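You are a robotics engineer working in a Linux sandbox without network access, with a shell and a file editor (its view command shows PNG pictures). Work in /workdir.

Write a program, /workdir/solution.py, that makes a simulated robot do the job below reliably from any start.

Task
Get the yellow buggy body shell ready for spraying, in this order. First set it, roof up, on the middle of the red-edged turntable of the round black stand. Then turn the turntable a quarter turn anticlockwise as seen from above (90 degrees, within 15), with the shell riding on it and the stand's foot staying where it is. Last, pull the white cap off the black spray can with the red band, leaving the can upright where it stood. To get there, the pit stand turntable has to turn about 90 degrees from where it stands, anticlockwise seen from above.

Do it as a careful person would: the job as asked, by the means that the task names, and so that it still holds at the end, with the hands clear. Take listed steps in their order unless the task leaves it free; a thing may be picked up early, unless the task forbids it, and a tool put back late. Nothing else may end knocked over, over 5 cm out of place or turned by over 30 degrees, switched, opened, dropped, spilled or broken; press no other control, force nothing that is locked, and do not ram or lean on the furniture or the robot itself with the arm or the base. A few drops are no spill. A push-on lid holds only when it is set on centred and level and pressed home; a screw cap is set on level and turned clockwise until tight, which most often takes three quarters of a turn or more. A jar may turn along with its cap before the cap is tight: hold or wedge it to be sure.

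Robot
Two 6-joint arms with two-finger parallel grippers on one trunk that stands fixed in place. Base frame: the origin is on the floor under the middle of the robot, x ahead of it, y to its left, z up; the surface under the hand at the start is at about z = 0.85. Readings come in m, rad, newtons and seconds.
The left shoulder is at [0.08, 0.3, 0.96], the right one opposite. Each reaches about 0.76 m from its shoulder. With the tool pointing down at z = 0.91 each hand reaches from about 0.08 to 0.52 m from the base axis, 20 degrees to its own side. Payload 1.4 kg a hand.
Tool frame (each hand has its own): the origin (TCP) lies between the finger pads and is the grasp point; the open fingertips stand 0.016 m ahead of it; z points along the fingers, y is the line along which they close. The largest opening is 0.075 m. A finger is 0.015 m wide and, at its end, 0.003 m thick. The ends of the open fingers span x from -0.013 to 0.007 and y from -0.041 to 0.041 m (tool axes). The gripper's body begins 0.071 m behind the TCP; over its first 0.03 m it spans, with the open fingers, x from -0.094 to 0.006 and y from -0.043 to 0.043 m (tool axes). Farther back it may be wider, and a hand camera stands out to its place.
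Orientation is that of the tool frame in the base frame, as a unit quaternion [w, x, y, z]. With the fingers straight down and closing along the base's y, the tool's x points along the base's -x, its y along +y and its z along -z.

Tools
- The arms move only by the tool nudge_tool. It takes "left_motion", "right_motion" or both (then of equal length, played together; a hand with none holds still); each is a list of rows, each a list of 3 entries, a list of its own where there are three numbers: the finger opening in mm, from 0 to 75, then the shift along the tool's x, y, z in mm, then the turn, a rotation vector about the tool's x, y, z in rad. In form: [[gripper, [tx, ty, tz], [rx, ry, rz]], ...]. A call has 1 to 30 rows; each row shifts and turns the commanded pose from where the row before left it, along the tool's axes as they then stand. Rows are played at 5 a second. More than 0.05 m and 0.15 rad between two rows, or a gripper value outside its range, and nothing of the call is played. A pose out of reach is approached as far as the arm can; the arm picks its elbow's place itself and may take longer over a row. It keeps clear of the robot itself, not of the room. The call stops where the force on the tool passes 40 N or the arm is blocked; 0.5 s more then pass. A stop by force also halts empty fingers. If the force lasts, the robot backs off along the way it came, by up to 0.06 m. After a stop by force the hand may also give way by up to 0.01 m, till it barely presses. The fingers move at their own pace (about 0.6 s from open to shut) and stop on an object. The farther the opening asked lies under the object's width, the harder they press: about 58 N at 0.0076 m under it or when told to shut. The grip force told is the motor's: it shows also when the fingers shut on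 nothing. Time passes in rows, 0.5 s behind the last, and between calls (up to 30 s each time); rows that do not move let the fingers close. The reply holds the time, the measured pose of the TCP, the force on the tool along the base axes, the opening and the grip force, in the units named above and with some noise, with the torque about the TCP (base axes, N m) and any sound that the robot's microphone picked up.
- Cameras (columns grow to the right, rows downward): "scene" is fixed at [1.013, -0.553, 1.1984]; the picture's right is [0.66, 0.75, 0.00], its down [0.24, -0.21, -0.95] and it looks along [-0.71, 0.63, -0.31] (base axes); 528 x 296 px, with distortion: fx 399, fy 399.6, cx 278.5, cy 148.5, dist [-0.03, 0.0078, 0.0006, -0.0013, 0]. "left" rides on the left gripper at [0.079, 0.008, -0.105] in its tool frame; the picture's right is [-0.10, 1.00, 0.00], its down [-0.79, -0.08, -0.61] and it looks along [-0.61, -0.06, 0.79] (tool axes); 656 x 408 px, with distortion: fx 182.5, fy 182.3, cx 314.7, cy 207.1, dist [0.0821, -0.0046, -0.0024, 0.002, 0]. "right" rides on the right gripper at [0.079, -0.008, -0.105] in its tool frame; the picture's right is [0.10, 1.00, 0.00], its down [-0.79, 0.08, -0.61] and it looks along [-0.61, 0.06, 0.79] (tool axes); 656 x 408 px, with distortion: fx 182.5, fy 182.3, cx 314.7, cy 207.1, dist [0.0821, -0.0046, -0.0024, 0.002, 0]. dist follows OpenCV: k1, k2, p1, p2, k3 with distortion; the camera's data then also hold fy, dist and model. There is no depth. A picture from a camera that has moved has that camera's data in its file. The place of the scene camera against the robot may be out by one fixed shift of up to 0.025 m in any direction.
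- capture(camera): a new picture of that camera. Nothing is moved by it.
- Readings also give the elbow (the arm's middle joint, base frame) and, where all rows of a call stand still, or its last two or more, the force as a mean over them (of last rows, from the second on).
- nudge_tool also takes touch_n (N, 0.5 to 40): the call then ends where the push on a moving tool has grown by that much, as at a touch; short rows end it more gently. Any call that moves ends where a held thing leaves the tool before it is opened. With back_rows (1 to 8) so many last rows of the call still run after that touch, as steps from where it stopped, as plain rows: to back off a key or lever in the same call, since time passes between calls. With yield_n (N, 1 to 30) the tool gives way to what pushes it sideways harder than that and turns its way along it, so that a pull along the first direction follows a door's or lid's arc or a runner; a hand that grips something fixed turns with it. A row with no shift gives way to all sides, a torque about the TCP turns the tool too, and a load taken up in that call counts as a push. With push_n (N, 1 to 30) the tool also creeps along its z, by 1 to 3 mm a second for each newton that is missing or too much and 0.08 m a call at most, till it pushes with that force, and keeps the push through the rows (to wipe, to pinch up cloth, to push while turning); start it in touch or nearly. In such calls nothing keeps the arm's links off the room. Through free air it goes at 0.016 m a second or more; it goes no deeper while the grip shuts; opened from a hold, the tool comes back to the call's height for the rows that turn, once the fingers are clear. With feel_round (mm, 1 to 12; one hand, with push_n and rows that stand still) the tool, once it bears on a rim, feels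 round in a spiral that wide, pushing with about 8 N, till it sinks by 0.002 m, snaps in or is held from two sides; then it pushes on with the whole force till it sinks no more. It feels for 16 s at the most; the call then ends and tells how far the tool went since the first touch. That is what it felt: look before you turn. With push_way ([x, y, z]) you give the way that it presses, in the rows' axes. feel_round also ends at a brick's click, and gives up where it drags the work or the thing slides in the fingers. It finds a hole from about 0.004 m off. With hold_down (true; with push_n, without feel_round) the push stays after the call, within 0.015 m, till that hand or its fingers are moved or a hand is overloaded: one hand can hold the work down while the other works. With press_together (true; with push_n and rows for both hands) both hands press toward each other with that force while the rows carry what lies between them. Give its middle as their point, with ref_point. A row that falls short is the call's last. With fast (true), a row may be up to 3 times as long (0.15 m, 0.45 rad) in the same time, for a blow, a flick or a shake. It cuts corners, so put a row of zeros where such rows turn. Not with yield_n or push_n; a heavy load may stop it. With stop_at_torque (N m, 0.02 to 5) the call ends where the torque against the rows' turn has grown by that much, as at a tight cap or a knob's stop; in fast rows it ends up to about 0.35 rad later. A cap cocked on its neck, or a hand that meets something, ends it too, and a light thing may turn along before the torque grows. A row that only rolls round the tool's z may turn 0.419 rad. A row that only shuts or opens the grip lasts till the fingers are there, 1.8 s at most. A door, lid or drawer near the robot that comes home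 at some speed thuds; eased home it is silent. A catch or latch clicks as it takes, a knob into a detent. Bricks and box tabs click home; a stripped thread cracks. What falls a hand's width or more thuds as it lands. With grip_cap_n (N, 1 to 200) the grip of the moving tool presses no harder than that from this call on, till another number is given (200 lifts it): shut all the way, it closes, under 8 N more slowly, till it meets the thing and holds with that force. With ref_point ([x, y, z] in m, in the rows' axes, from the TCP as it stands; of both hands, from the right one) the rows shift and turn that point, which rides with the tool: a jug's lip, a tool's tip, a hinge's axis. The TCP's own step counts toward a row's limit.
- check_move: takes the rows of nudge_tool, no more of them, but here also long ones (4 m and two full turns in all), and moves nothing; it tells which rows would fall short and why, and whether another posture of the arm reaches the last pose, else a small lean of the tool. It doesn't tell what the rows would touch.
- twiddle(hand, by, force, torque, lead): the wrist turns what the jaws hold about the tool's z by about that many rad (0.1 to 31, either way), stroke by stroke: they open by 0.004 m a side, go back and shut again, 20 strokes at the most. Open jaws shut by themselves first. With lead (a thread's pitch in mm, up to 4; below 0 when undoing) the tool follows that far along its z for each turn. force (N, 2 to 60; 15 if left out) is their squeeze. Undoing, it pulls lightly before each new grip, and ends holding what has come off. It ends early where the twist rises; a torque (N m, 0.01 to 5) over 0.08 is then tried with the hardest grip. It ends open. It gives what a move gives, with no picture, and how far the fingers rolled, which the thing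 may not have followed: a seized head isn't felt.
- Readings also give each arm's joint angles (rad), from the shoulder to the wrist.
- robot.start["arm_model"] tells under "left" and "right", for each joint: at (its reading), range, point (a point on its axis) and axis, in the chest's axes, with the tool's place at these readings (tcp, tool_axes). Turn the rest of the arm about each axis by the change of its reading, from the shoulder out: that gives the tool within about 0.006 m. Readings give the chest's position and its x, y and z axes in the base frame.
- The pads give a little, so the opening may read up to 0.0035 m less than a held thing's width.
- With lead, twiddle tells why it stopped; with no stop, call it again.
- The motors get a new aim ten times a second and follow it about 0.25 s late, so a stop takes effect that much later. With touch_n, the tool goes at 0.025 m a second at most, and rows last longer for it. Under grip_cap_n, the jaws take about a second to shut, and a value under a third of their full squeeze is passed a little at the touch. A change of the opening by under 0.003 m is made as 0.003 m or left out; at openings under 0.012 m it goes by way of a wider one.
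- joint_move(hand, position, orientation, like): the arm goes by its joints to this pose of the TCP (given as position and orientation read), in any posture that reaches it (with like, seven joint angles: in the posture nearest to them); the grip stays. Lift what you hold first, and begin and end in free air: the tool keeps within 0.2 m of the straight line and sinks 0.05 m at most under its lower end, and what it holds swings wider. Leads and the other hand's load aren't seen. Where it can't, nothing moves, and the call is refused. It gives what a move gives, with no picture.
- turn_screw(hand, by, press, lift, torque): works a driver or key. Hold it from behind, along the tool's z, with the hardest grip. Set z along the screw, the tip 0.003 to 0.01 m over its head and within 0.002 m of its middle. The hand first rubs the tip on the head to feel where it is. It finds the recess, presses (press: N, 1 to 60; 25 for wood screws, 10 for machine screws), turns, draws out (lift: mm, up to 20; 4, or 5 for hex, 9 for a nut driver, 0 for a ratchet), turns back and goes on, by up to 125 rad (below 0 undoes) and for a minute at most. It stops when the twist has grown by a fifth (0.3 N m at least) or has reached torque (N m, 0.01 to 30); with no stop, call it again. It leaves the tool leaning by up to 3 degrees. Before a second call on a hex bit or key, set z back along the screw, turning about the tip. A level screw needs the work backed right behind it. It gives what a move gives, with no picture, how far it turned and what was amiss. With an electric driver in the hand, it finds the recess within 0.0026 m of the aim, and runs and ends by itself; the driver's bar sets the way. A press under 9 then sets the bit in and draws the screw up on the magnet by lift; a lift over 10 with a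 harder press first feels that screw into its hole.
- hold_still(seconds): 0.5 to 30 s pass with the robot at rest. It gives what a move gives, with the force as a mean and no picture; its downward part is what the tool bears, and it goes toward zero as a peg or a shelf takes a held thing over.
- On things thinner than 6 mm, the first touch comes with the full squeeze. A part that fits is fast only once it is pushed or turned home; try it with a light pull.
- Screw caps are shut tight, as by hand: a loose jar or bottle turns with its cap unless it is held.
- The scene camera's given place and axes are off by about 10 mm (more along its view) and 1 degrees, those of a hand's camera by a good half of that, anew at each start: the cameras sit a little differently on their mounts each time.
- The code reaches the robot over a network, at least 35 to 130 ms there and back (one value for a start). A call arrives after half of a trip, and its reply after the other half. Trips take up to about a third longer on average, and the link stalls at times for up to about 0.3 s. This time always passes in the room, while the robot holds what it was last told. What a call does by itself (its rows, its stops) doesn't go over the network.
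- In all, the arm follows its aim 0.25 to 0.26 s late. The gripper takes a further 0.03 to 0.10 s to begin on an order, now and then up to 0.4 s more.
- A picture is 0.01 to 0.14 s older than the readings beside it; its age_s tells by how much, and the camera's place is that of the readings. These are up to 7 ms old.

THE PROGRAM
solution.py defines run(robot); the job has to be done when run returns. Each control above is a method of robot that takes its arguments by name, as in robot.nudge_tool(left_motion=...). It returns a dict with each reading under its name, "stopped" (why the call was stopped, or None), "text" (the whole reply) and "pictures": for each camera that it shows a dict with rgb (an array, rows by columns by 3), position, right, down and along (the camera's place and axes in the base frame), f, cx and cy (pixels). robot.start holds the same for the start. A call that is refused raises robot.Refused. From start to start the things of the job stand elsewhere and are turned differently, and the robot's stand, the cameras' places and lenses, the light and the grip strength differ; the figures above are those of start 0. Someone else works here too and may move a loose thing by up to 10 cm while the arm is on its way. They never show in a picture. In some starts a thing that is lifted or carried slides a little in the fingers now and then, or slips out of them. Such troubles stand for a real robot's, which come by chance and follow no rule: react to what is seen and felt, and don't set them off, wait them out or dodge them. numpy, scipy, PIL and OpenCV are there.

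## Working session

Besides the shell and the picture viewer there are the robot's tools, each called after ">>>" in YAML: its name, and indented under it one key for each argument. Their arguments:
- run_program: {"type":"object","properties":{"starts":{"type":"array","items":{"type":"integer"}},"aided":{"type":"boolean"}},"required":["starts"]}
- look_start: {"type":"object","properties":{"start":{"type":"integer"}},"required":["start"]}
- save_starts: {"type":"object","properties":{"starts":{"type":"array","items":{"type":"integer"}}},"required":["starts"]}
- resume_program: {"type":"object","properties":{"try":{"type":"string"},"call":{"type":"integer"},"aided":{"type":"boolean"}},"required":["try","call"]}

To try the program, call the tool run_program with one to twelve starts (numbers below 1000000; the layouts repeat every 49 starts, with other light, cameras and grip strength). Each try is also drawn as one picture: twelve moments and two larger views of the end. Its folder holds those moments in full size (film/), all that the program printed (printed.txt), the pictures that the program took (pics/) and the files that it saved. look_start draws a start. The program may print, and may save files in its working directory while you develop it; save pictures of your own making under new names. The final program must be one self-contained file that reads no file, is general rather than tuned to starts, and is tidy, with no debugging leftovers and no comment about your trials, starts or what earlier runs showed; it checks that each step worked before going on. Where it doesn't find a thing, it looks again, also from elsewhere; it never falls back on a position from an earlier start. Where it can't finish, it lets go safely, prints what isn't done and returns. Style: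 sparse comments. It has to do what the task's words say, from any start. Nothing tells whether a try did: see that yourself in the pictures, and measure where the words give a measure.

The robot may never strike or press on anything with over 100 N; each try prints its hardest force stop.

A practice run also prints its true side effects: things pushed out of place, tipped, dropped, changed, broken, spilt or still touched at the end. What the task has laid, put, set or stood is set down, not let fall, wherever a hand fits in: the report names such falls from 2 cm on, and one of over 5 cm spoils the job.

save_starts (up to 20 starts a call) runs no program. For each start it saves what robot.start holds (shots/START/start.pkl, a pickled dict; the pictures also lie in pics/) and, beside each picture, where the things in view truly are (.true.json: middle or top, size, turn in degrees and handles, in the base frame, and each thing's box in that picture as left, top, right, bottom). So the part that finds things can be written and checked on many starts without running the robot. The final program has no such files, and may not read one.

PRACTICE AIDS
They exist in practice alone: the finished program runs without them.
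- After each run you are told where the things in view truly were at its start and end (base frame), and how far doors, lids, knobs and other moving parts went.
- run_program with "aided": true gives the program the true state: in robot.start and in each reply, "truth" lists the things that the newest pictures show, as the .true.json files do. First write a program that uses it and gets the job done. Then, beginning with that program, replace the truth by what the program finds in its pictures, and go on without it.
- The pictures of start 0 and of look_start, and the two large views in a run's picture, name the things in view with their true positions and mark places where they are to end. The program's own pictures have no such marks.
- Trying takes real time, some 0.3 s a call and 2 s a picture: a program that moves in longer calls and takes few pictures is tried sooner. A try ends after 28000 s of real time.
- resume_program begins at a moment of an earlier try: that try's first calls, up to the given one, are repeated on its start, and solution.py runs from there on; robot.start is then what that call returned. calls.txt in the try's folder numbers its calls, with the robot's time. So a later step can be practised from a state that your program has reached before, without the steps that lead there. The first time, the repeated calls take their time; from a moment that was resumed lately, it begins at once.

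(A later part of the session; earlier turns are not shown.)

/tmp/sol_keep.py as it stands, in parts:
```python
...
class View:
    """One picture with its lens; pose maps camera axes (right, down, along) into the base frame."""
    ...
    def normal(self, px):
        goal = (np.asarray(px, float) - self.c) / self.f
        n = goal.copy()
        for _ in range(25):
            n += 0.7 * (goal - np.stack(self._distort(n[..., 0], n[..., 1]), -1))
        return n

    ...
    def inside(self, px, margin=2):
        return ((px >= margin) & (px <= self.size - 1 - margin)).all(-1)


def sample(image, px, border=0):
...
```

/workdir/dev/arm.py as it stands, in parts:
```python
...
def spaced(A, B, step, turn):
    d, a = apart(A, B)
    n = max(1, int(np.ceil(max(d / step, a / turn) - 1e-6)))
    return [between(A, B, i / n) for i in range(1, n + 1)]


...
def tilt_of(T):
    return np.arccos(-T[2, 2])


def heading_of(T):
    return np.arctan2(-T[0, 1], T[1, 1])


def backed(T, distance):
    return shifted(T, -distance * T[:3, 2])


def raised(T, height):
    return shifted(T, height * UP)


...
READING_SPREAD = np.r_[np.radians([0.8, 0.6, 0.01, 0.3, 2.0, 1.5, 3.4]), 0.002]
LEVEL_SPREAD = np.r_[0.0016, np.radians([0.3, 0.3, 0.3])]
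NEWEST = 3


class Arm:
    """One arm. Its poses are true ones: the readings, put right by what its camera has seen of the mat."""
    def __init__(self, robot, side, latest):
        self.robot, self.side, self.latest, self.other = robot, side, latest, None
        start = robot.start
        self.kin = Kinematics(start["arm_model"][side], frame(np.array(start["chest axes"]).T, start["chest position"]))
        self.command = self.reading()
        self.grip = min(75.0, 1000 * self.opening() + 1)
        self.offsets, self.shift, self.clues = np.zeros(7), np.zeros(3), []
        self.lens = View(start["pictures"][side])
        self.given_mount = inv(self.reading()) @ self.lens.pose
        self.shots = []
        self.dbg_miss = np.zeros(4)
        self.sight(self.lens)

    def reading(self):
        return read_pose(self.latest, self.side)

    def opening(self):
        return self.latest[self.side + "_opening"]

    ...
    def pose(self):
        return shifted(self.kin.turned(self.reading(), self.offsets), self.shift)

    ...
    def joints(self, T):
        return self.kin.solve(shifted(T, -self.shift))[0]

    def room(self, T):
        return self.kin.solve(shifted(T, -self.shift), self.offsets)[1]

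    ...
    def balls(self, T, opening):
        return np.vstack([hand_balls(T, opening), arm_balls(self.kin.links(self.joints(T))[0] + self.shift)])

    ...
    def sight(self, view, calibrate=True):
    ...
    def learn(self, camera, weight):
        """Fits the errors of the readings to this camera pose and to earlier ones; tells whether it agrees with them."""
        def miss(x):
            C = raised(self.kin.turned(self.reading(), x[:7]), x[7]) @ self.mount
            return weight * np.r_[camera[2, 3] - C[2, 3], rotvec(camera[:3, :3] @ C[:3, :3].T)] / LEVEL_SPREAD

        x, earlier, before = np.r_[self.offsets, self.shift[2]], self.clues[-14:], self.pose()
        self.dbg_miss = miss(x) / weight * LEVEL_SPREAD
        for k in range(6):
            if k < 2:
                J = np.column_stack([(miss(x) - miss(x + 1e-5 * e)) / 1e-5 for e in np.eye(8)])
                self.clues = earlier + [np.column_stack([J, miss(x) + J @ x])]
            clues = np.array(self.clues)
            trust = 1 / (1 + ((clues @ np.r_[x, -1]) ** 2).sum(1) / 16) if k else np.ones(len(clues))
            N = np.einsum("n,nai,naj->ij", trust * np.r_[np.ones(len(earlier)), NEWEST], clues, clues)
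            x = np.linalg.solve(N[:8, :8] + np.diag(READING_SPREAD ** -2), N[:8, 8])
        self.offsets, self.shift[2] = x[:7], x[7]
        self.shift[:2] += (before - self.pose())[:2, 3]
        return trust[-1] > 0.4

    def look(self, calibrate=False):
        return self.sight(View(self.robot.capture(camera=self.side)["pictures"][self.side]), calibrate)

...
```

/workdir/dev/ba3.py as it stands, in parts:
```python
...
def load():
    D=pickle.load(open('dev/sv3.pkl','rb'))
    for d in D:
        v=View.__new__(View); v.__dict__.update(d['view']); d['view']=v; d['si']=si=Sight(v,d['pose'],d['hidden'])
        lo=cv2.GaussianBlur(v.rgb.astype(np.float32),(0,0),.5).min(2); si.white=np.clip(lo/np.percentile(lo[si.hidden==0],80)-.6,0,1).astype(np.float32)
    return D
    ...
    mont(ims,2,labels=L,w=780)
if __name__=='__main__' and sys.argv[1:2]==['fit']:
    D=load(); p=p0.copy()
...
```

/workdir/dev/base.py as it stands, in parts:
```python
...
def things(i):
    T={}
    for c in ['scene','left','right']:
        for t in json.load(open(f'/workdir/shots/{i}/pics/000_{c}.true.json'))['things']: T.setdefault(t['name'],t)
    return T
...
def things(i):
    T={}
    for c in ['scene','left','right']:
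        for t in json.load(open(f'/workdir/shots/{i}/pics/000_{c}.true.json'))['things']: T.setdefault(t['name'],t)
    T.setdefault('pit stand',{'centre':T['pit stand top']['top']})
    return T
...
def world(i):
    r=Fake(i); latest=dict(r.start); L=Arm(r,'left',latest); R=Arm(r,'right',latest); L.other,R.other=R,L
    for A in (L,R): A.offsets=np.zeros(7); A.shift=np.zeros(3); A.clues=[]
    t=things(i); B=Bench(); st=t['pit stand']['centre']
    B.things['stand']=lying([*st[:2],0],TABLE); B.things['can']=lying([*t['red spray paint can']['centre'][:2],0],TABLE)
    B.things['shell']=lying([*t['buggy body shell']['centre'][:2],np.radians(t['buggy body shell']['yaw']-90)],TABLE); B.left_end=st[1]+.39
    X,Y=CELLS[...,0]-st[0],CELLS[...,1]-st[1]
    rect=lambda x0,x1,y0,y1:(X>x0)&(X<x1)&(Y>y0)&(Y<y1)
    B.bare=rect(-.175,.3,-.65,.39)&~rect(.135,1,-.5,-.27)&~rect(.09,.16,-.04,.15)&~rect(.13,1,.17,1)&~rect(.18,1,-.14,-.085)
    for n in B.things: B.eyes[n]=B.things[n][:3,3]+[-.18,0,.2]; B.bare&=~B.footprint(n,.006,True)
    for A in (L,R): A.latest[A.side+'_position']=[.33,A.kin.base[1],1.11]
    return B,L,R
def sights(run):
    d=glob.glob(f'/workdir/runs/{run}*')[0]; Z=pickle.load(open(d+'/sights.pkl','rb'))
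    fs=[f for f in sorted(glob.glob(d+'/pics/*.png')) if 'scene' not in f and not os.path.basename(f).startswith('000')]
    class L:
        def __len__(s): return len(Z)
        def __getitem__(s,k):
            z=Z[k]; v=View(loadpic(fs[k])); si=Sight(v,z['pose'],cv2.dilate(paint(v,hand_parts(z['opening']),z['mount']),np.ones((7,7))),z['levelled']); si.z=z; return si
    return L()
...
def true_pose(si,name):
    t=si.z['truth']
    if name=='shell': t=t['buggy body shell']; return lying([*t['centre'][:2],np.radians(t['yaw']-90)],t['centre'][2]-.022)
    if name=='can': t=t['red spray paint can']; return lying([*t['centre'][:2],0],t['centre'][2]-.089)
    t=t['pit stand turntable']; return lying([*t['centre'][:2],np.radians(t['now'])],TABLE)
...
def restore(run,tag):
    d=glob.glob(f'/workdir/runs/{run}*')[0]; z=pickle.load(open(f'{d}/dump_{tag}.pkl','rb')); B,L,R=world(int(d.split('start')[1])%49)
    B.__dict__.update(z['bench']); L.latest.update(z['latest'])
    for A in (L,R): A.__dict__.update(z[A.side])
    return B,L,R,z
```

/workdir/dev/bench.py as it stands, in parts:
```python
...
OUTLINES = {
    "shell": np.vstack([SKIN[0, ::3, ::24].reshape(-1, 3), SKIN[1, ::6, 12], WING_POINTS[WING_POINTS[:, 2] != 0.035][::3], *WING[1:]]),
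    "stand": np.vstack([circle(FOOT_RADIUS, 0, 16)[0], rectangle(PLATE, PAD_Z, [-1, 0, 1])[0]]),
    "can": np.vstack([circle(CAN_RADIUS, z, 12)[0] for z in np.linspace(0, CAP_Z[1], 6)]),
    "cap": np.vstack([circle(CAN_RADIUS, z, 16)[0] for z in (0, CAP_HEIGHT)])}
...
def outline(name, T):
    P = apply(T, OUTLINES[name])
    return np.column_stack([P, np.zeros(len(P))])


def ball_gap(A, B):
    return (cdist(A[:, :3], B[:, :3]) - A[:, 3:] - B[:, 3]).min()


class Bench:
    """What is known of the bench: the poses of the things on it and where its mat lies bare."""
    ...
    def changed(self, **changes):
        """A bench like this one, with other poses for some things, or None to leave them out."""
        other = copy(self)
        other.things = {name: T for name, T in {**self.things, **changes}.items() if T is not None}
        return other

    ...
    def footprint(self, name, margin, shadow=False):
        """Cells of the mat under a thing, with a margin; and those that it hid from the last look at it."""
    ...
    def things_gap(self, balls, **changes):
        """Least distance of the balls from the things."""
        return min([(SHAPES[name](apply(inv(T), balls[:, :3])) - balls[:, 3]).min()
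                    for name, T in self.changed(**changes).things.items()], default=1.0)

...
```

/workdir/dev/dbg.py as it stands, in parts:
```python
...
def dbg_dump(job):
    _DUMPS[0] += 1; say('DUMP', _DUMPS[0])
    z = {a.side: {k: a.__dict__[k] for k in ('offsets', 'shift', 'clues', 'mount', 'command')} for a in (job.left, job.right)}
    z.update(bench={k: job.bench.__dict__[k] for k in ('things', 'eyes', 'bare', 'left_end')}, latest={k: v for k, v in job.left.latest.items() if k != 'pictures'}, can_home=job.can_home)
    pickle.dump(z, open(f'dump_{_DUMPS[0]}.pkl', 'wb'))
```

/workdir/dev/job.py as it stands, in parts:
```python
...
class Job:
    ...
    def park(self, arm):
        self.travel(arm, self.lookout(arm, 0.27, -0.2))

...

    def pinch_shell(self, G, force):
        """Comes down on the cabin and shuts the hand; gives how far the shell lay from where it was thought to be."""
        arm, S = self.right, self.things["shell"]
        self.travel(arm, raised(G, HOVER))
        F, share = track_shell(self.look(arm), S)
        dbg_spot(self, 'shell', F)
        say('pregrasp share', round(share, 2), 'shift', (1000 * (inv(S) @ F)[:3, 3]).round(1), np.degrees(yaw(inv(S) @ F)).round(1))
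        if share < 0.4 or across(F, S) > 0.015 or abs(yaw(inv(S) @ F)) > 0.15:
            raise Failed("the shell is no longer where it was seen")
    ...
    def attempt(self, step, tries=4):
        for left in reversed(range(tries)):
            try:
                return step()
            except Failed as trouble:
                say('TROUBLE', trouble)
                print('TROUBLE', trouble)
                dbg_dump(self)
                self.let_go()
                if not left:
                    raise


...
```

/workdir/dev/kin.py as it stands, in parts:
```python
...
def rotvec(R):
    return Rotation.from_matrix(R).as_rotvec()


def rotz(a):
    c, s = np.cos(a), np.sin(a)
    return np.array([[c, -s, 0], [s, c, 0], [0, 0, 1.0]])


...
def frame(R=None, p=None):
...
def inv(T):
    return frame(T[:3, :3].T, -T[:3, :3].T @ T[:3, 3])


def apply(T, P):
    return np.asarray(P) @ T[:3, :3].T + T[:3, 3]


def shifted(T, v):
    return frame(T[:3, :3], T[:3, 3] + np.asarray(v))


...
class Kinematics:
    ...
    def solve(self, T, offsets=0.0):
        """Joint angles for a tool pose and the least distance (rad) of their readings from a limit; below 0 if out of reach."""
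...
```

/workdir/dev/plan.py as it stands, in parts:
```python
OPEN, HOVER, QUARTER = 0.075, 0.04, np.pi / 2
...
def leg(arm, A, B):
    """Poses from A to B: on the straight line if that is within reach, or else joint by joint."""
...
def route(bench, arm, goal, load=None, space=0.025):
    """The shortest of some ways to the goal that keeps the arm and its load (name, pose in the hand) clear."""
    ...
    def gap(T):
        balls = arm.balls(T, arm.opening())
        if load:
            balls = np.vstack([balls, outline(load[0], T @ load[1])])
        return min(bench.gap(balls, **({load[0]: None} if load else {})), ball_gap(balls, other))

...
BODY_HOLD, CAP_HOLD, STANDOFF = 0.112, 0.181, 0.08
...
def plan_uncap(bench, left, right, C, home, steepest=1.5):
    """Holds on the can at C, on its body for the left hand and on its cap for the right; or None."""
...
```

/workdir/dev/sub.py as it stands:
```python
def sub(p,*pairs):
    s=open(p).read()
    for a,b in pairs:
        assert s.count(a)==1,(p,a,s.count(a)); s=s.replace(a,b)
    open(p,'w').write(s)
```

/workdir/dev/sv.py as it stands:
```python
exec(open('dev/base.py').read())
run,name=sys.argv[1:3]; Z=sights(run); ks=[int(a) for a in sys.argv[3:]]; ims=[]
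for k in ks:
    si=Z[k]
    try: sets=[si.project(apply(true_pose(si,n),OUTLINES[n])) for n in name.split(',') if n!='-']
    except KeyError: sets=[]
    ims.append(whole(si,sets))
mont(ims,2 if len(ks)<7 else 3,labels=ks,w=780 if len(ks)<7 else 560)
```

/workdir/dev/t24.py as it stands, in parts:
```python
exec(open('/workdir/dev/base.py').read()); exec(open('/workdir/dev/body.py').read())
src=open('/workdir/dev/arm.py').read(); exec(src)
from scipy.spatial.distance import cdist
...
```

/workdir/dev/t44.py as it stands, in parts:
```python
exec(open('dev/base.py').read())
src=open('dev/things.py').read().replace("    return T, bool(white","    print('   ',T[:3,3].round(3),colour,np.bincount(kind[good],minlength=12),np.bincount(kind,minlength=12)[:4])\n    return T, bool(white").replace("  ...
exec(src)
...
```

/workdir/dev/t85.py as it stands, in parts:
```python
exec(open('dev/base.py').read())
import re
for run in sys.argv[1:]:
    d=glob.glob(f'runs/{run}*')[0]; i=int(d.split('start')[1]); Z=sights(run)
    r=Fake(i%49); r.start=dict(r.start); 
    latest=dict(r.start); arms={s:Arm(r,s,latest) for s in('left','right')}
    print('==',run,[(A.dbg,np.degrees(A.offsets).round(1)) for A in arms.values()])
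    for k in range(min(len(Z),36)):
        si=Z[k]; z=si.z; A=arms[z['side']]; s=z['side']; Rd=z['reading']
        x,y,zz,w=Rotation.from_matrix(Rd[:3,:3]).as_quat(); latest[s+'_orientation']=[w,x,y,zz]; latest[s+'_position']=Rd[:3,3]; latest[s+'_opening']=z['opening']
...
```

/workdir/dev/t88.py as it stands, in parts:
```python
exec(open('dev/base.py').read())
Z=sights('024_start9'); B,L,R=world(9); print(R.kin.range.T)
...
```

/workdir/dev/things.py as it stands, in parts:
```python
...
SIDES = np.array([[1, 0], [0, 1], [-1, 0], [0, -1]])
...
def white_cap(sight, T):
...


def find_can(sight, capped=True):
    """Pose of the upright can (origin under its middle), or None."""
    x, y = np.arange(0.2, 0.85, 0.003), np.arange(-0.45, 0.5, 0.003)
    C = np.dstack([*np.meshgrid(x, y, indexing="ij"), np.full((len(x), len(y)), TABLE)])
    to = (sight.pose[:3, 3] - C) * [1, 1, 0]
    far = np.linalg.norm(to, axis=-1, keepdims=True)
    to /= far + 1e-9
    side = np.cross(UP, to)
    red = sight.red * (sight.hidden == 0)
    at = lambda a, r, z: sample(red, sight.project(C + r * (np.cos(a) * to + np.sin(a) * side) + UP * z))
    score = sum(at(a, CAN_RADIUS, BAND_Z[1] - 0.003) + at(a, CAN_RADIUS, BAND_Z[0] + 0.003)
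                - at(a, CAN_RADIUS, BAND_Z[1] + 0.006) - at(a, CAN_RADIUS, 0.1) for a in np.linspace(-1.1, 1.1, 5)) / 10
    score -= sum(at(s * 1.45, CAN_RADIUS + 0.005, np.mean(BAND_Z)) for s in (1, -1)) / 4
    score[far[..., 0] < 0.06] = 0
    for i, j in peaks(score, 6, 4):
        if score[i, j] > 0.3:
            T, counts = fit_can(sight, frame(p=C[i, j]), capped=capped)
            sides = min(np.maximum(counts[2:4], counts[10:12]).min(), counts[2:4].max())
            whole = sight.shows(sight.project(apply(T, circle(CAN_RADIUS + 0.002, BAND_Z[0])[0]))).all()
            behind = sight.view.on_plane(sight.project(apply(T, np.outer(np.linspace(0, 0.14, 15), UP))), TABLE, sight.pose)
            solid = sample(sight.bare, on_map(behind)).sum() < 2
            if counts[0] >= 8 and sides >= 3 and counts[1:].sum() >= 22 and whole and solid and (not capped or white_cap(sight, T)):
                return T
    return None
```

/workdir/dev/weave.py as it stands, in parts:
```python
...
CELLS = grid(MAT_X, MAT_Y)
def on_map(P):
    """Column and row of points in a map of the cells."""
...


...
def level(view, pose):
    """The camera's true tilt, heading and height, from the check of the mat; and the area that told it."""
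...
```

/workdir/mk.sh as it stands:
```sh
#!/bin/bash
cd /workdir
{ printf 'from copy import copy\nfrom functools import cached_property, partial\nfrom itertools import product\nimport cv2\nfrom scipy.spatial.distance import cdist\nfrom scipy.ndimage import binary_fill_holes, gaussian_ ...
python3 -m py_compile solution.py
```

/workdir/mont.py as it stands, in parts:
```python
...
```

>>> resume_program:
  try: "024_start9"
  call: 27

```text
start 9: the program crashed; ended at 61 s after 1 calls; force stops 0; side effects: shell is still touched; picture: runs/025_start9/film.png
truly, at the start (base frame, m): buggy body shell middle [0.542, -0.242, 0.872], turned -170.0 degrees; pit stand top top [0.52, -0.05, 0.902], turned -90.0 degrees; pit stand turntable middle [0.52, -0.05, 0.897], turned to -0.0 degrees (shut 0.0, open 360.0); red spray paint can middle [0.437, 0.255, 0.939], turned -28.0 degrees; lid middle [0.437, 0.255, 1.023], turned -28.0 degrees; kitchen scale tare button middle [0.654, 0.185, 0.869], slid to -0.0 (shut 0.0, open 0.002); kitchen scale middle [0.74, 0.24, 0.859], turned -90.0 degrees; pit stand middle [0.52, -0.05, 0.871], turned -90.0 degrees; ribbed front wheel middle [0.688, -0.352, 0.877], turned -3.0 degrees; front suspension arm middle [0.686, -0.386, 0.875], turned to -0.1 degrees (shut -2.0, open 11.0); pliers middle [0.638, 0.008, 0.858], turned -84.0 degrees; front suspension arm middle [0.688, -0.463, 0.875], turned to -0.1 degrees (shut -2.0, open 11.0); steering knuckle middle [0.69, -0.49, 0.877], turned to -0.0 degrees (shut -25.0, open 25.0); tie rod middle [0.705, -0.468, 0.877], slid to -0.0 (shut -0.007, open 0.007); servo tester switch middle [0.722, -0.161, 0.868], slid to 0.0 (shut 0.0, open 0.008); ribbed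 front wheel middle [0.69, -0.5, 0.877], turned 0.0 degrees
truly, at the end (base frame, m): buggy body shell middle [0.536, -0.062, 0.943], turned 147.0 degrees; pit stand turntable middle [0.52, -0.05, 0.897], turned to -0.0 degrees (shut 0.0, open 360.0); red spray paint can middle [0.437, 0.255, 0.939], turned -28.0 degrees; pit stand middle [0.52, -0.05, 0.871], turned -90.0 degrees; pliers middle [0.638, 0.008, 0.858], turned -84.0 degrees; lid middle [0.437, 0.255, 1.023], turned -28.0 degrees; servo tester switch middle [0.722, -0.161, 0.868], slid to 0.0 (shut 0.0, open 0.008); servo tester knob middle [0.739, -0.165, 0.872], turned to -0.0 degrees (shut -70.0, open 70.0); servo tester middle [0.74, -0.165, 0.86], turned -90.0 degrees; kitchen scale tare button middle [0.654, 0.185, 0.869], slid to -0.0 (shut 0.0, open 0.002); ribbed front wheel middle [0.688, -0.352, 0.877], turned -3.0 degrees; front suspension arm middle [0.686, -0.386, 0.875], turned to -0.1 degrees (shut -2.0, open 11.0); kitchen scale middle [0.74, 0.24, 0.859], turned -90.0 degrees
truly, parts that move: pit stand turntable turns from 0 (shut) to 360 (open) degrees: -0 at the start, -0 to -0 on the way, -0 at the end; kitchen scale tare button slides from 0 (shut) to 2 (open) mm: -0 at the start, -0 to -0 on the way, -0 at the end; front suspension arm turns from -2 (shut) to 11 (open) degrees: -0.1 at the start, -0.1 to -0.1 on the way, -0.1 at the end; front suspension arm turns from -2 (shut) to 11 (open) degrees: -0.1 at the start, -0.1 to -0.1 on the way, -0.1 at the end; steering knuckle turns from -25 (shut) to 25 (open) degrees: -0 at the start, -0 to -0 on the way, -0 at the end; tie rod slides from -7 (shut) to 7 (open) mm: -0 at the start, -0 to -0 on the way, -0 at the end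; servo tester switch slides from 0 (shut) to 8 (open) mm: 0 at the start, 0 to 0 on the way, 0 at the end; servo tester knob turns from -70 (shut) to 70 (open) degrees: -0 at the start, -0 to -0 on the way, -0 at the end
{'stopped': None, 'text': "time_s: 60.6\nleft_position: [0.4141, 0.0131, 1.03]\nleft_orientation: [0.429, 0.324, 0.834, -0.122]\nleft_force: [-1.8, 2.6, -1.6]\nleft_torque: [-0.01, 0.0, 0.04]\nleft_opening: 0.0749\nleft_finger_force: 0.1\nleft_joint angles: [0.703, 0.07, 0.0, 1.796, 0.351, 1.614, -0.061]\nleft_elbow: [0.0888, 0.2749, 1.2228]\nright_position: [0.5376, -0.0537, 1.0138]\nright_orientation: [0.258, -0.418, 0.869, 0.053]\nright_force: [-3.4, -3.4, -2.7]\nright_torque: [0.42, -0.78, 0.11]\nright_opening: 0.0414\nright_finger_force: 9.2\nright_joint angles: [0.48, 0.965, 0.0, 0.295, 1.358, 1.485, -0.393]\nright_elbow: [0.2701, -0.19, 1.1101]\nright hand out of reach, approached as far as the arm can: row 14 (row 14: the arm can't take that pose from this posture; short by 0.025 m and 0.087 rad)\nright joints allow a turn about the tool's z of: [0.0, -1.571]\nchest position: [-0.0002, 0.0, 0.96]\nchest axes: [[1.0, 0.0, 0.0], [0.0, 1.0, 0.0], [0.0, 0.0, 1.0]]", 'right_position': [0.5376, -0.0537, 1.0138], 'right_orientation': [0.258, -0.418, 0.869, 0.053], 'right_force': [-3.4, -3.4, -2.7], 'right_torque': [0.42, -0.78, 0.11], 'right_opening': 0.0414, 'right_finger_force': 9.2, 'right_joint angles': [0.48, 0.965, 0.0, 0.295, 1.358, 1.485, -0.393], 'right_elbow': [0.2701, -0.19, 1.1101], 'right hand out of reach, approached as far as the arm can': "row 14 (row 14: the arm can't take that pose from this posture; short by 0.025 m and 0.087 rad)", "right joints allow a turn about the tool's z of": [0.0, -1.571]}
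Traceback (most recent call last):
  File "solution.py", line 1438, in run
    print(r['time_s'], r['pictures']['right'].get('age_s'), r['right_position'], r['right_joint angles'], r['right_force'], area, (c - v.pose)[2, 3], np.degrees(rotvec(c[:3, :3] @ v.pose[:3, :3].T)))
          ~^^^^^^^^^^
KeyError: 'time_s'
```

```bash
cd /workdir; cat > dev/probe9.py <<'EOF'
def run(robot):
    def show(r):
        c = robot.capture(camera='right'); v = View(c['pictures']['right'])
        cc, area = level(v, shifted(v.pose, [0, 0, -.02])); cc, area = level(v, cc)
        print(r['time_s'], r['right_position'], r['right_joint angles'], r['right_force'], r['right_torque'], round(area, 3), round(1000 * (cc - v.pose)[2, 3], 1), np.degrees(rotvec(cc[:3, :3] @ v.pose[:3, :3].T)).round(1), [r[k] for k in r if 'reach' in k])
    print(list(robot.capture(camera='right')))
    for i in range(2):
        show(robot.hold_still(seconds=0.5))
    for i in range(5):
        show(robot.nudge_tool(right_motion=[[0, [0, 0, 0], [0, -0.02, 0]]] * 2))
EOF
./mk.sh probe9
```

```text
(no output)
```

>>> resume_program:
  try: "024_start9"
  call: 27

```text
start 9: the program ran to its end; ended at 73 s after 15 calls; force stops 0; side effects: shell is still touched; picture: runs/026_start9/film.png
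truly, at the start (base frame, m): buggy body shell middle [0.542, -0.242, 0.872], turned -170.0 degrees; pit stand top top [0.52, -0.05, 0.902], turned -90.0 degrees; pit stand turntable middle [0.52, -0.05, 0.897], turned to -0.0 degrees (shut 0.0, open 360.0); red spray paint can middle [0.437, 0.255, 0.939], turned -28.0 degrees; lid middle [0.437, 0.255, 1.023], turned -28.0 degrees; kitchen scale tare button middle [0.654, 0.185, 0.869], slid to -0.0 (shut 0.0, open 0.002); kitchen scale middle [0.74, 0.24, 0.859], turned -90.0 degrees; pit stand middle [0.52, -0.05, 0.871], turned -90.0 degrees; ribbed front wheel middle [0.688, -0.352, 0.877], turned -3.0 degrees; front suspension arm middle [0.686, -0.386, 0.875], turned to -0.1 degrees (shut -2.0, open 11.0); pliers middle [0.638, 0.008, 0.858], turned -84.0 degrees; front suspension arm middle [0.688, -0.463, 0.875], turned to -0.1 degrees (shut -2.0, open 11.0); steering knuckle middle [0.69, -0.49, 0.877], turned to -0.0 degrees (shut -25.0, open 25.0); tie rod middle [0.705, -0.468, 0.877], slid to -0.0 (shut -0.007, open 0.007); servo tester switch middle [0.722, -0.161, 0.868], slid to 0.0 (shut 0.0, open 0.008); ribbed front wheel middle [0.69, -0.5, 0.877], turned 0.0 degrees
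truly, at the end (base frame, m): buggy body shell middle [0.527, -0.059, 0.956], turned 147.0 degrees; pit stand top top [0.52, -0.05, 0.902], turned -90.0 degrees; pit stand turntable middle [0.52, -0.05, 0.897], turned to -0.0 degrees (shut 0.0, open 360.0); red spray paint can middle [0.437, 0.255, 0.939], turned -28.0 degrees; pit stand middle [0.52, -0.05, 0.871], turned -90.0 degrees; pliers middle [0.638, 0.008, 0.858], turned -84.0 degrees; lid middle [0.437, 0.255, 1.023], turned -28.0 degrees; servo tester switch middle [0.722, -0.161, 0.868], slid to 0.0 (shut 0.0, open 0.008); servo tester knob middle [0.739, -0.165, 0.872], turned to -0.0 degrees (shut -70.0, open 70.0); servo tester middle [0.74, -0.165, 0.86], turned -90.0 degrees; kitchen scale tare button middle [0.654, 0.185, 0.869], slid to -0.0 (shut 0.0, open 0.002); ribbed front wheel middle [0.688, -0.352, 0.877], turned -3.0 degrees; front suspension arm middle [0.686, -0.386, 0.875], turned to -0.1 degrees (shut -2.0, open 11.0); kitchen scale middle [0.74, 0.24, 0.859], turned -90.0 degrees; front suspension arm middle [0.688, -0.463, 0.875], turned to -0.1 degrees (shut -2.0, open 11.0)
truly, parts that move: pit stand turntable turns from 0 (shut) to 360 (open) degrees: -0 at the start, -0 to -0 on the way, -0 at the end; kitchen scale tare button slides from 0 (shut) to 2 (open) mm: -0 at the start, -0 to -0 on the way, -0 at the end; front suspension arm turns from -2 (shut) to 11 (open) degrees: -0.1 at the start, -0.1 to -0.1 on the way, -0.1 at the end; front suspension arm turns from -2 (shut) to 11 (open) degrees: -0.1 at the start, -0.1 to -0.1 on the way, -0.1 at the end; steering knuckle turns from -25 (shut) to 25 (open) degrees: -0 at the start, -0 to -0 on the way, -0 at the end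; tie rod slides from -7 (shut) to 7 (open) mm: -0 at the start, -0 to -0 on the way, -0 at the end; servo tester switch slides from 0 (shut) to 8 (open) mm: 0 at the start, 0 to 0 on the way, 0 at the end; servo tester knob turns from -70 (shut) to 70 (open) degrees: -0 at the start, -0 to -0 on the way, -0 at the end
['stopped', 'text', 'taken', 'pictures']
61.8 [0.5357, -0.0547, 0.9964] [0.48, 0.963, 0.0, 0.358, 1.339, 1.484, -0.393] [-17.8, -9.8, -11.3] [0.51, -0.91, 0.08] 0.073 -14.2 [-5.   1.9  6.5] []
63.6 [0.5344, -0.0554, 0.993] [0.48, 0.965, 0.0, 0.37, 1.339, 1.484, -0.393] [-21.7, -12.7, -15.1] [0.51, -0.89, 0.06] 0.073 -14.1 [-5.   1.9  6.5] []
65.4 [0.5117, -0.0673, 0.9879] [0.48, 0.84, 0.0, 0.609, 1.295, 1.482, -0.391] [8.3, 3.2, 3.5] [-0.01, 0.0, 0.01] 0.073 -2.2 [-3.7  0.5  6.8] []
67.2 [0.5132, -0.0646, 0.9936] [0.478, 0.75, 0.0, 0.759, 1.176, 1.466, -0.391] [12.9, 5.4, 5.3] [-0.06, 0.08, -0.02] 0.071 -7.4 [-5.   2.3  6.8] []
69.0 [0.5119, -0.0649, 0.9902] [0.473, 0.691, 0.0, 0.883, 1.084, 1.449, -0.391] [5.3, 2.4, 1.9] [-0.07, 0.05, 0.02] 0.068 -7.6 [-5.2  2.3  6.9] []
70.7 [0.5119, -0.0649, 0.9897] [0.466, 0.642, 0.0, 0.976, 1.007, 1.431, -0.391] [2.0, 2.3, -0.1] [-0.03, 0.0, -0.03] 0.065 -7.9 [-5.3  2.1  6.8] []
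72.5 [0.5121, -0.0649, 0.9899] [0.461, 0.59, 0.0, 1.077, 0.918, 1.412, -0.391] [10.9, 5.4, 2.5] [-0.06, 0.07, -0.04] 0.062 -8.4 [-5.5  1.9  6.7] []
```

```bash
cd /workdir; cat > /tmp/e.py <<'EOF'
exec(open('dev/sub.py').read())
s=open('dev/arm.py').read()
a=s.index('        x, earlier, before = np.r_'); b=s.index('    def look(self')
s=s[:a]+'''        def fit(clues, trust):
            N = np.einsum("n,nai,naj->ij", trust, clues, clues)
            spread = np.linalg.inv(N[:8, :8] + np.diag(READING_SPREAD ** -2))
            return spread @ N[:8, 8], spread

        x, before = np.r_[self.offsets, self.shift[2]], self.pose()
        J = np.column_stack([(miss(x) - miss(x + 1e-5 * e)) / 1e-5 for e in np.eye(8)])
        self.dbg_miss = miss(x) / weight * LEVEL_SPREAD
        surprise = miss(x) @ np.linalg.solve(J @ self.spread @ J.T + np.eye(4), miss(x))
        self.clues = self.clues[-14:] + [np.column_stack([J, miss(x) + J @ x])]
        clues = np.array(self.clues)
        for k in range(4):
            misfit = ((clues @ np.r_[x, -1]) ** 2).sum(1)
            misfit[-1] = misfit[-1] if k else surprise
            trust = 1 / (1 + misfit / 40) ** 2
            x, self.spread = fit(clues, trust * np.r_[np.ones(len(clues) - 1), 3])
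        self.offsets, self.shift[2] = x[:7], x[7]
        self.shift[:2] += (before - self.pose())[:2, 3]
        return trust[-1] > 0.4

'''+s[b:]
s=s.replace('NEWEST = 3\n','').replace('''        self.offsets, self.shift, self.clues = np.zeros(7), np.zeros(3), []
''','''        self.offsets, self.shift = np.zeros(7), np.zeros(3)
        self.clues, self.spread = [], np.diag(READING_SPREAD ** 2)
''')
s=s.replace('''        def fit(clues, trust):
            N = np.einsum("n,nai,naj->ij", trust, clues, clues)
            spread = np.linalg.inv(N[:8, :8] + np.diag(READING_SPREAD ** -2))
            return spread @ N[:8, 8], spread

''','').replace('''            x, self.spread = fit(clues, trust * np.r_[np.ones(len(clues) - 1), 3])
''','''            N = np.einsum("n,nai,naj->ij", trust * np.r_[np.ones(len(clues) - 1), 3], clues, clues)
            self.spread = np.linalg.inv(N[:8, :8] + np.diag(READING_SPREAD ** -2))
            x = self.spread @ N[:8, 8]
''')
open('dev/arm.py','w').write(s)
sub('dev/dbg.py',("'clues',","'clues', 'spread',"))
EOF
python3 /tmp/e.py; python3 dev/t85.py 024_start9 | cut -c1-110 | head -16; python3 dev/sv.py 024_start9 can 30 33 34 29
```

```text
== 024_start9 [((np.float32(0.016927438), np.True_), array([-0.2,  0.2,  0. ,  0.1,  2.7, -0.3,  4.3])), ((np.
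0 l 0.045 True miss [-4.8 -0.5 -0.2 -0.1] dq [ 0.2 -0.1  0.3  2.5 -0.4  4.8] tcp [ 1.3  1.9 -9.5] new-old [ 1.
1 r 0.061 True miss [ 0.5 -0.9  1.3  0.1] dq [-0.2  0.7  0.1  4.4 -0.7 -7.3] tcp [  3.9  -4.  -12.2] new-old [
2 r 0.048 True miss [-1.3 -0.1 -0.7 -0.4] dq [-0.7  0.8  0.1  3.8 -0.6 -7.7] tcp [  6.1  -8.  -16.4] new-old [
3 r 0.050 True miss [ 3.2 -0.3  0.2  0.7] dq [-0.5  0.5  0.1  4.2 -0.7 -7.9] tcp [  0.6  -3.4 -13.9] new-old [
4 l 0.047 True miss [-2.8  0.8 -0.3  1. ] dq [-0.8  0.2  0.3  2.4 -0.1  4.1] tcp [  1.7   6.1 -14. ] new-old [
5 r 0.070 True miss [ 2.4 -0.6 -1.1 -0.4] dq [-0.7  0.3  0.2  3.7 -0.3 -7.9] tcp [ 3.2  3.9 -4.9] new-old [ 4.
6 r 0.075 False miss [-29.5  -2.5   5.1   0.1] dq [-0.6  0.4  0.1  3.9 -0.5 -7.8] tcp [ 7.  -6.2 -9.9] new-old
7 l 0.047 True miss [-1.7  0.  -0.1  0.2] dq [-0.8  0.3  0.4  2.2 -0.1  4.1] tcp [  1.8   6.1 -14.4] new-old [
8 r 0.030 True miss [-6.2  0.4  0.3  0.2] dq [-0.2  0.3  0.3  3.9 -0.5 -7.4] tcp [ 10.9  -1.8 -19.4] new-old [
9 r 0.029 True miss [-0.3 -0.3 -0.4 -0.5] dq [-0.7  0.2  0.3  4.  -0.5 -7.7] tcp [  8.7  -3.8 -18.7] new-old [
10 r 0.044 True miss [2.  0.1 0.1 0.8] dq [-0.4  0.2  0.2  4.1 -0.6 -7.7] tcp [  2.2  -1.3 -15.6] new-old [ 1.
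11 r 0.035 False miss [-17.5  -0.2   3.   -0.2] dq [-0.2  0.5  0.2  3.9 -0.4 -7.5] tcp [ 6.5  6.  -6.8] new-ol
12 r 0.012 True miss [-6.3  0.7  0.   1.2] dq [ 0.   0.4  0.3  4.  -0.4 -7.3] tcp [ 11.8  -1.4 -19.8] new-old 
13 r 0.003 False miss [0. 0. 0. 0.] dq [ 0.   0.4  0.3  4.  -0.4 -7.3] tcp [ 11.7  -2.7 -21.7] new-old [ 8.8 -
14 r 0.027 True miss [-6.3  0.7  0.  -0.8] dq [-0.4  0.4  0.3  3.9 -0.6 -7.5] tcp [  9.2   2.3 -14.2] new-old 
```

View /workdir/v/a.png

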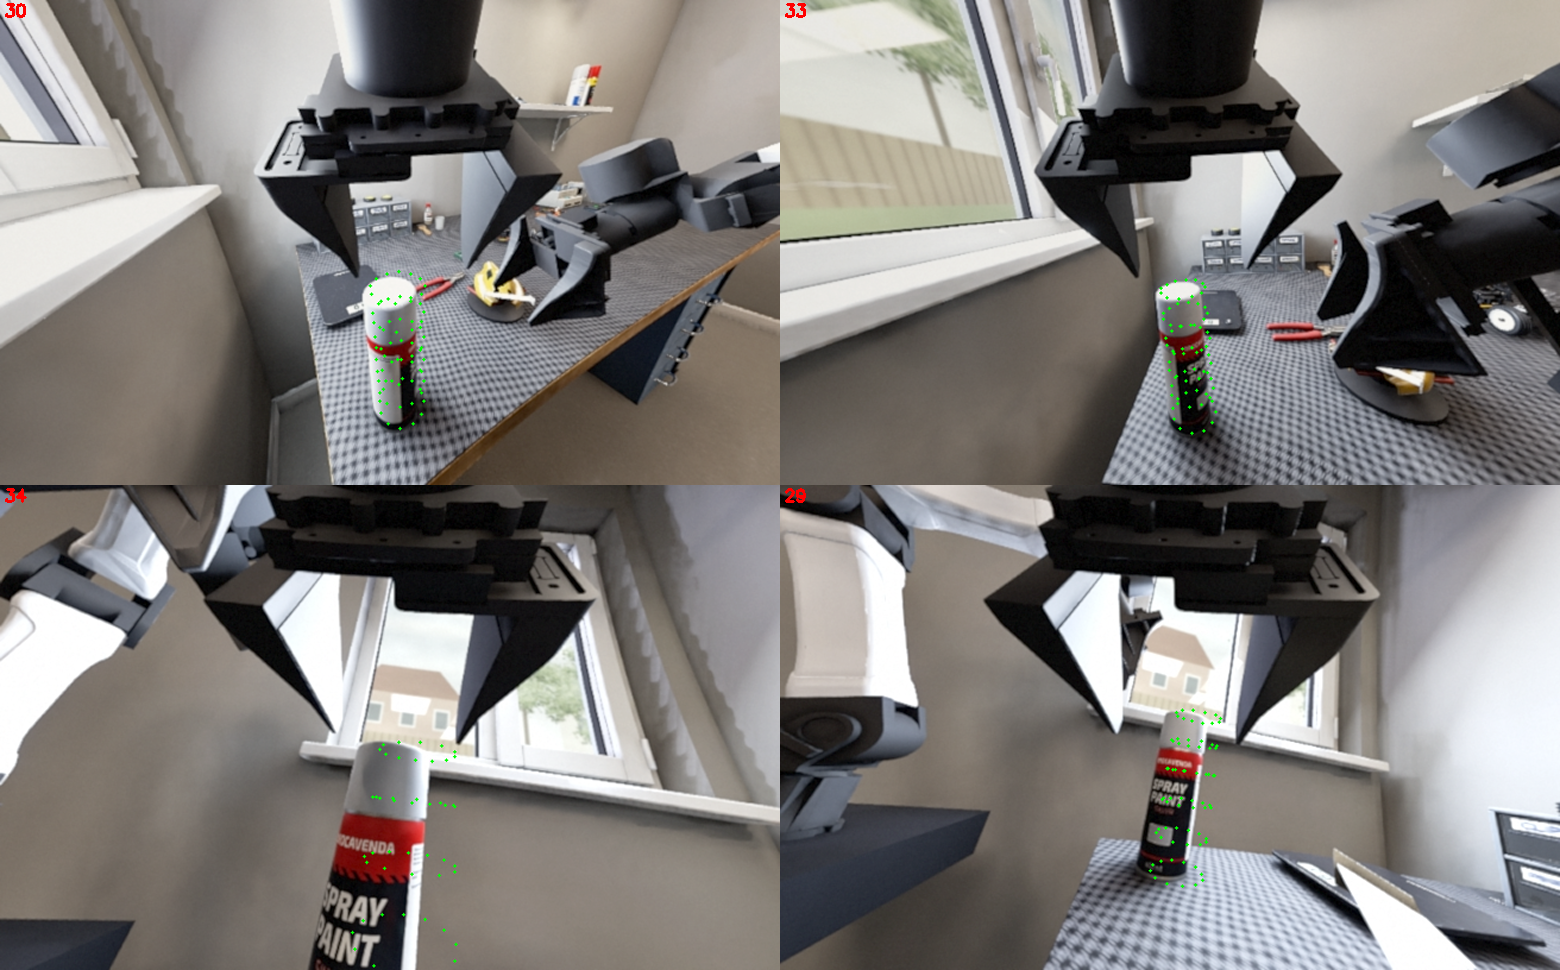

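```bash
cd /workdir; cat > dev/t89.py <<'EOF'
exec(open('dev/base.py').read())
Z=sights('024_start9'); si=Z[30]
src=open('dev/things.py').read(); f=src[src.index('def find_can'):].replace("            if counts[0] >= 8 and","            print(score[i,j],T[:3,3],counts,sides,whole,solid,white_cap(sight,T))\n            if counts[0] >= 8 and").replace("        if score[i, j] > 0.3:","        print('peak',score[i,j],C[i,j])\n        if score[i, j] > 0.3:")
exec(f); print(find_can(si), true_pose(si,'can')[:3,3])
B,L,R,z=restore('024_start9',4)
for A in (L,R):
    A.offsets=np.radians({'left':[-1.2,.7,0,.3,2.1,-.7,3.6],'right':[.4,.4,0,.3,3.9,0,-7.1]}[A.side]); A.shift=np.zeros(3); A.shift=(frame(p=A.reading()[:3,3]+A.shift_error)-A.pose())[:3,3]
C=B.things['can']; h=plan_uncap(B,L,R,C,C); print(np.degrees([heading_of(h[0]),tilt_of(h[0]),heading_of(h[1]),tilt_of(h[1])]))
G=backed(C@h[0],STANDOFF); print('left at',L.pose()[:3,3],np.degrees([heading_of(L.pose()),tilt_of(L.pose())]),'goal',G[:3,3],L.room(G),L.joints(G),L.joints(L.pose()),'left_end',B.left_end)
other=R.balls(R.pose(),OPEN)
for T in leg(L,L.pose(),G):
    b=L.balls(T,OPEN); print(T[:3,3],round(L.room(T),2),round(B.things_gap(b),3),round(B.gap(b),3),round(ball_gap(b,other),3))
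try: p=route(B,L,G); print(len(p))
except Failed as e: print(e)
EOF
python3 dev/t89.py
```

```text
peak 0.7794674 [0.437 0.267 0.85 ]
0.7794674 [0.4382 0.2655 0.8498] [17 14  0  1  8  8  8  8  8  8  8  8] 1 True True True
peak 0.4807114 [0.527 0.156 0.85 ]
0.4807114 [0.5279 0.1534 0.8502] [10  0  2  0  0  0  0  0  0  0  0  0] 0 True False True
peak 0.4146828 [0.503 0.153 0.85 ]
0.4146828 [0.5009 0.1541 0.8501] [7 0 8 0 0 0 0 8 0 8 0 0] 0 True False True
peak 0.40350243 [0.488 0.108 0.85 ]
0.40350243 [0.4889 0.108  0.8501] [7 0 0 2 0 0 0 0 0 0 0 0] 0 False False True
peak 0.38654202 [0.521 0.141 0.85 ]
0.38654202 [0.5238 0.14   0.8502] [7 0 0 0 0 8 0 0 0 8 0 0] 0 True False True
peak 0.34818655 [0.506 0.135 0.85 ]
0.34818655 [0.5144 0.1295 0.8506] [8 0 0 0 0 0 0 0 0 0 0 0] 0 True False True
None [0.437 0.255 0.85 ]
[-45.8762  88.8085  77.2136  74.4845]
left at [0.2667 0.2129 1.1415] [13.4364 41.7074] goal [0.3645 0.3223 0.9637] 0.17712003149785369 [-0.5714  0.0137  0.      2.7623 -1.1002  0.1998 -0.1028] [ 0.6896 -0.2789  0.      1.4796  1.4635  2.1432  0.7719] left_end 0.352000000000001
[0.2801 0.2034 1.1297] 0.2 0.127 0.127 0.058
[0.2939 0.1952 1.1183] 0.26 0.11 0.11 0.043
[0.3081 0.1884 1.1075] 0.32 0.093 0.093 0.026
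[0.3224 0.1832 1.0971] 0.37 0.077 0.077 0.01
[0.3367 0.1795 1.0873] 0.42 0.062 0.062 -0.003
[0.3507 0.1774 1.0779] 0.47 0.048 0.048 -0.002
[0.3644 0.1768 1.0691] 0.51 0.035 0.035 -0.008
[0.3774 0.1777 1.0608] 0.54 0.023 0.023 -0.008
[0.3897 0.18   1.0529] 0.58 0.011 0.011 -0.006
[0.4011 0.1837 1.0455] 0.6 -0.0 -0.0 -0.004
[0.4113 0.1887 1.0386] 0.63 -0.01 -0.01 -0.004
[0.4204 0.1947 1.0321] 0.65 -0.018 -0.018 -0.003
[0.4281 0.2018 1.0259] 0.66 -0.026 -0.026 0.002
[0.4344 0.2098 1.0202] 0.67 -0.036 -0.036 0.007
[0.4392 0.2184 1.0148] 0.68 -0.031 -0.031 0.007
[0.4424 0.2276 1.0097] 0.68 -0.021 -0.021 0.007
[0.444  0.2372 1.0049] 0.68 -0.013 -0.013 0.013
[0.444  0.247  1.0003] 0.67 -0.012 -0.012 0.021
[0.4424 0.2568 0.996 ] 0.66 -0.015 -0.015 0.032
[0.4391 0.2665 0.9919] 0.65 -0.02 -0.02 0.045
[0.4343 0.2759 0.988 ] 0.62 -0.025 -0.025 0.056
[0.428  0.2848 0.9842] 0.57 -0.024 -0.024 0.064
[0.4203 0.2932 0.9806] 0.52 -0.019 -0.019 0.073
[0.4113 0.3008 0.977 ] 0.45 -0.011 -0.011 0.08
[0.401  0.3077 0.9736] 0.39 0.001 0.001 0.087
[0.3897 0.3136 0.9702] 0.32 0.014 0.014 0.095
[0.3775 0.3185 0.9669] 0.25 0.029 0.022 0.104
[0.3645 0.3223 0.9637] 0.18 0.043 0.017 0.113
the left arm finds no free way
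```

```bash
cd /workdir; cat > dev/dry.py <<'EOF'
"""Dry run of the whole job with perfect sight: finds plans and routes that fail. usage: dry.py SEED MOVE STARTS"""
exec(open('dev/base.py').read())
import traceback
LOG=[]
def say(*a): LOG.append(' '.join(map(str,a)))
def st(*a): pass
dbg_spot=dbg_watch=dbg_offset=dbg_push=dbg_can=lambda *a:None
def dbg_dump(job): pass
exec(open('dev/job.py').read().replace("print('TROUBLE', trouble)","pass"))
class Rob(Fake):
    class Refused(Exception): pass
class S_:
    levelled=True
    def __init__(s,arm): s.pose=arm.pose()@arm.mount; s.view=arm.lens
    def cover(s,*a): pass
    def project(s,P): return s.view.project(P,s.pose)
    def shows(s,px,m=3): return s.view.inside(px,m)
track_shell=lambda sight,S,**k:(S,1.)
fit_stand=lambda sight,T,**k:(T,np.array([[20,20],[15,15]]))
track_can=lambda sight,C,capped=True:C
CUR={}
def put(arm,T):
    x,y,z,w=Rotation.from_matrix(T[:3,:3]).as_quat(); arm.latest[arm.side+'_orientation']=[w,x,y,z]; arm.latest[arm.side+'_position']=T[:3,3].copy()
def send(self,commands,step=.02,turn=.08,rest=0,**o):
    job=CUR['job']; poses=[self.command]
    for T in commands: poses+=spaced(poses[-1],T,max(step,.012),turn)
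    who=[f.name for f in traceback.extract_stack() if f.filename=='<string>' and f.name in Job.__dict__][-2:]
    for T in poses[1:]:
        put(self,T); room=self.kin.solve(T)[1]
        if room<CUR['room'][0]: CUR['room']=(round(room,3),self.side,who)
        if 'travel' in who or 'survey' in who:
            b=self.balls(self.pose(),self.opening()); load=job.loads.get(self.side)
            g=min(CUR['B'].changed(**job.things).gap(b,**({load[0]:None} if load else {})),ball_gap(b,self.other.balls(self.other.pose(),self.other.opening())))
            if g<CUR['gap'][0]: CUR['gap']=(round(g,3),self.side,who)
    self.command=poses[-1]; CUR['t']+=.2*(len(poses)+rest)+.5; self.latest['stopped']=None
    w=self.grip/1000
    if w==0:
        if 'pinch_shell' in who: w=.044
        elif 'take' in who: w=.064
        elif self.opening()<.07: w=self.opening()
    self.latest[self.side+'_opening']=w
Arm.send=send
def look(self,arm,calibrate=False): CUR['looks']+=1; rebare(self); return S_(arm)
def rebare(job):
    B=CUR['B']; b=job.bench; b.left_end=B.left_end
    if CUR['looks']<=2 or True:
        t=B.changed(**job.things); t.eyes={**B.eyes,**b.eyes}; m=CUR['mat'].copy()
        for n in t.things:
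            if n!='cap' and n not in [l[0] for l in job.loads.values()]: m&=~t.footprint(n,.006,True)
        b.bare|=m
Job.look=look
def spot(self,sight,name):
    T=self.things.get(name,CUR['B'].things[name])
    if not sight.shows(sight.project(apply(T,OUTLINES[name]))).mean()>.8: return False
    self.things[name]=T; self.bench.eyes[name]=sight.pose[:3,3]; return True
Job.spot=spot
Bench.note=lambda *a,**k:None
def pop_cap(self):
    self.cap_off=True; self.right.send([raised(self.right.command,.02)])
Job.pop_cap=pop_cap
def layout(i,seed,move):
    rng=np.random.default_rng(seed*1000+i); B,_,_=world(i); s=B.things['stand'][:3,3]
    X,Y=CELLS[...,0]-s[0],CELLS[...,1]-s[1]; rect=lambda x0,x1,y0,y1:(X>x0)&(X<x1)&(Y>y0)&(Y<y1)
    mat=rect(-.175,.3,-.65,.39)&~rect(.135,1,-.5,-.27)&~rect(.09,.16,-.04,.15)&~rect(.13,1,.17,1)&~rect(.18,1,-.14,-.085)
    moved=''
    for name in ([] if move=='-' else [rng.choice(move.split(','))]):
        for _ in range(200):
            a=rng.uniform(0,2*np.pi); d=rng.uniform(.03,.1)*np.array([np.cos(a),np.sin(a),0]); T=shifted(B.things[name],d)@frame(rotz(rng.normal(0,.2)))
            if name=='can': T=frame(p=T[:3,3])
            o=outline(name,T); o2=np.vstack([o,*[o+[*e,0,0] for e in .01*SIDES]])
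            if sample(mat.astype(np.uint8),on_map(o2[:,:3])).all() and B.things_gap(o,**{name:None})>.02: B.things[name]=T; moved=f'{name}{(d[:2]*100).round()}'; break
    return B,mat,rng,moved
def dry(i,seed,move):
    B,mat,rng,moved=layout(i,seed,move); del LOG[:]
    job=Job(Rob(i)); CUR.update(job=job,B=B,mat=mat,room=(9,),gap=(9,),t=0,looks=0); job.left.latest['time_s']=0
    for A in (job.left,job.right):
        A.dbg=(0,0); A.offsets=np.zeros(7); A.shift=np.zeros(3); T0=A.pose(); A.offsets=rng.normal(0,1,7)*READING_SPREAD[:7]; A.shift=np.array([*(T0-A.pose())[:2,3],rng.normal(-.001,.002)])
    t=time.time(); res='ok'
    try:
        for step in (job.survey,job.set_shell,job.turn_plate,job.pull_cap,job.restore_can,job.review):
            job.attempt(step,2)
        job.park(job.left); job.park(job.right)
    except Failed as e: res=f'FAILED {step.__name__}: {e} @'+'/'.join(f.name for f in traceback.extract_tb(e.__traceback__)[3:])
    notes=[l[:60] for l in LOG if l.startswith(('TROUBLE','SHIFT','plan None'))]
    print(i,moved,res,f'{CUR["t"]:.0f}s cpu {time.time()-t:.0f}',*(['room',CUR['room']] if CUR['room'][0]<.0 else []),*(['gap',CUR['gap']] if CUR['gap'][0]<.003 else []),notes or '',flush=True)
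    return job
if __name__=='__main__':
    for i in ([int(a) for a in sys.argv[3:]]): dry(i,int(sys.argv[1]),sys.argv[2])
EOF
cat > dev/dry.sh <<'EOF'
#!/bin/bash
cd /workdir; export OMP_NUM_THREADS=1
python3 dev/dry.py $1 $2 $(seq 0 2 48) > /tmp/dry_a.txt 2>&1 & python3 dev/dry.py $1 $2 $(seq 1 2 47) > /tmp/dry_b.txt 2>&1; wait
cat /tmp/dry_a.txt /tmp/dry_b.txt | sort -n | sed 's/np.float64//g' > /tmp/dry_$1_$2.txt; grep -E "FAILED|room|gap|TROUBLE|Error|line" /tmp/dry_$1_$2.txt | cut -c1-330; echo "$(grep -c ' ok ' /tmp/dry_$1_$2.txt) ok"
EOF
chmod +x dev/dry.sh
cat > /tmp/e.py <<'EOF'
exec(open('dev/sub.py').read())
sub('dev/things.py',("            if counts[0] >= 8 and sides >= 3 and counts[1:].sum() >= 22 and whole and solid and (not capped or white_cap(sight, T)):",
"            outlined = counts[0] >= 8 and counts[1:].sum() >= 22 and (sides >= 3 or counts[4:10].sum() >= 40)\n            if outlined and whole and solid and (not capped or white_cap(sight, T)):"))
EOF
python3 /tmp/e.py; OMP_NUM_THREADS=1 python3 dev/dry.py 0 - 9 18 0
```

```text
9  ok 159s cpu 10 gap (np.float64(-0.002), 'left', ['attempt', 'survey']) ['plan None drag']
18  ok 177s cpu 4 gap (np.float64(0.002), 'right', ['push_plate', 'travel']) ['SHIFT [-0.015 -0.06 ]']
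0  ok 140s cpu 6 
```

```bash
cd /workdir; time dev/dry.sh 1 -; grep -c SHIFT /tmp/dry_1_-.txt;  grep -c drag /tmp/dry_1_-.txt
```

```text
9  ok 160s cpu 9 gap ((-0.006), 'left', ['attempt', 'survey']) ['plan None drag']
15  ok 153s cpu 6 gap ((0.002), 'left', ['attempt', 'survey']) 
27  ok 140s cpu 6 room ((-0.004), 'left', ['attempt', 'survey']) 
49 ok
13
8
real	3m37.813s
user	6m57.406s
sys	0m4.927s
```

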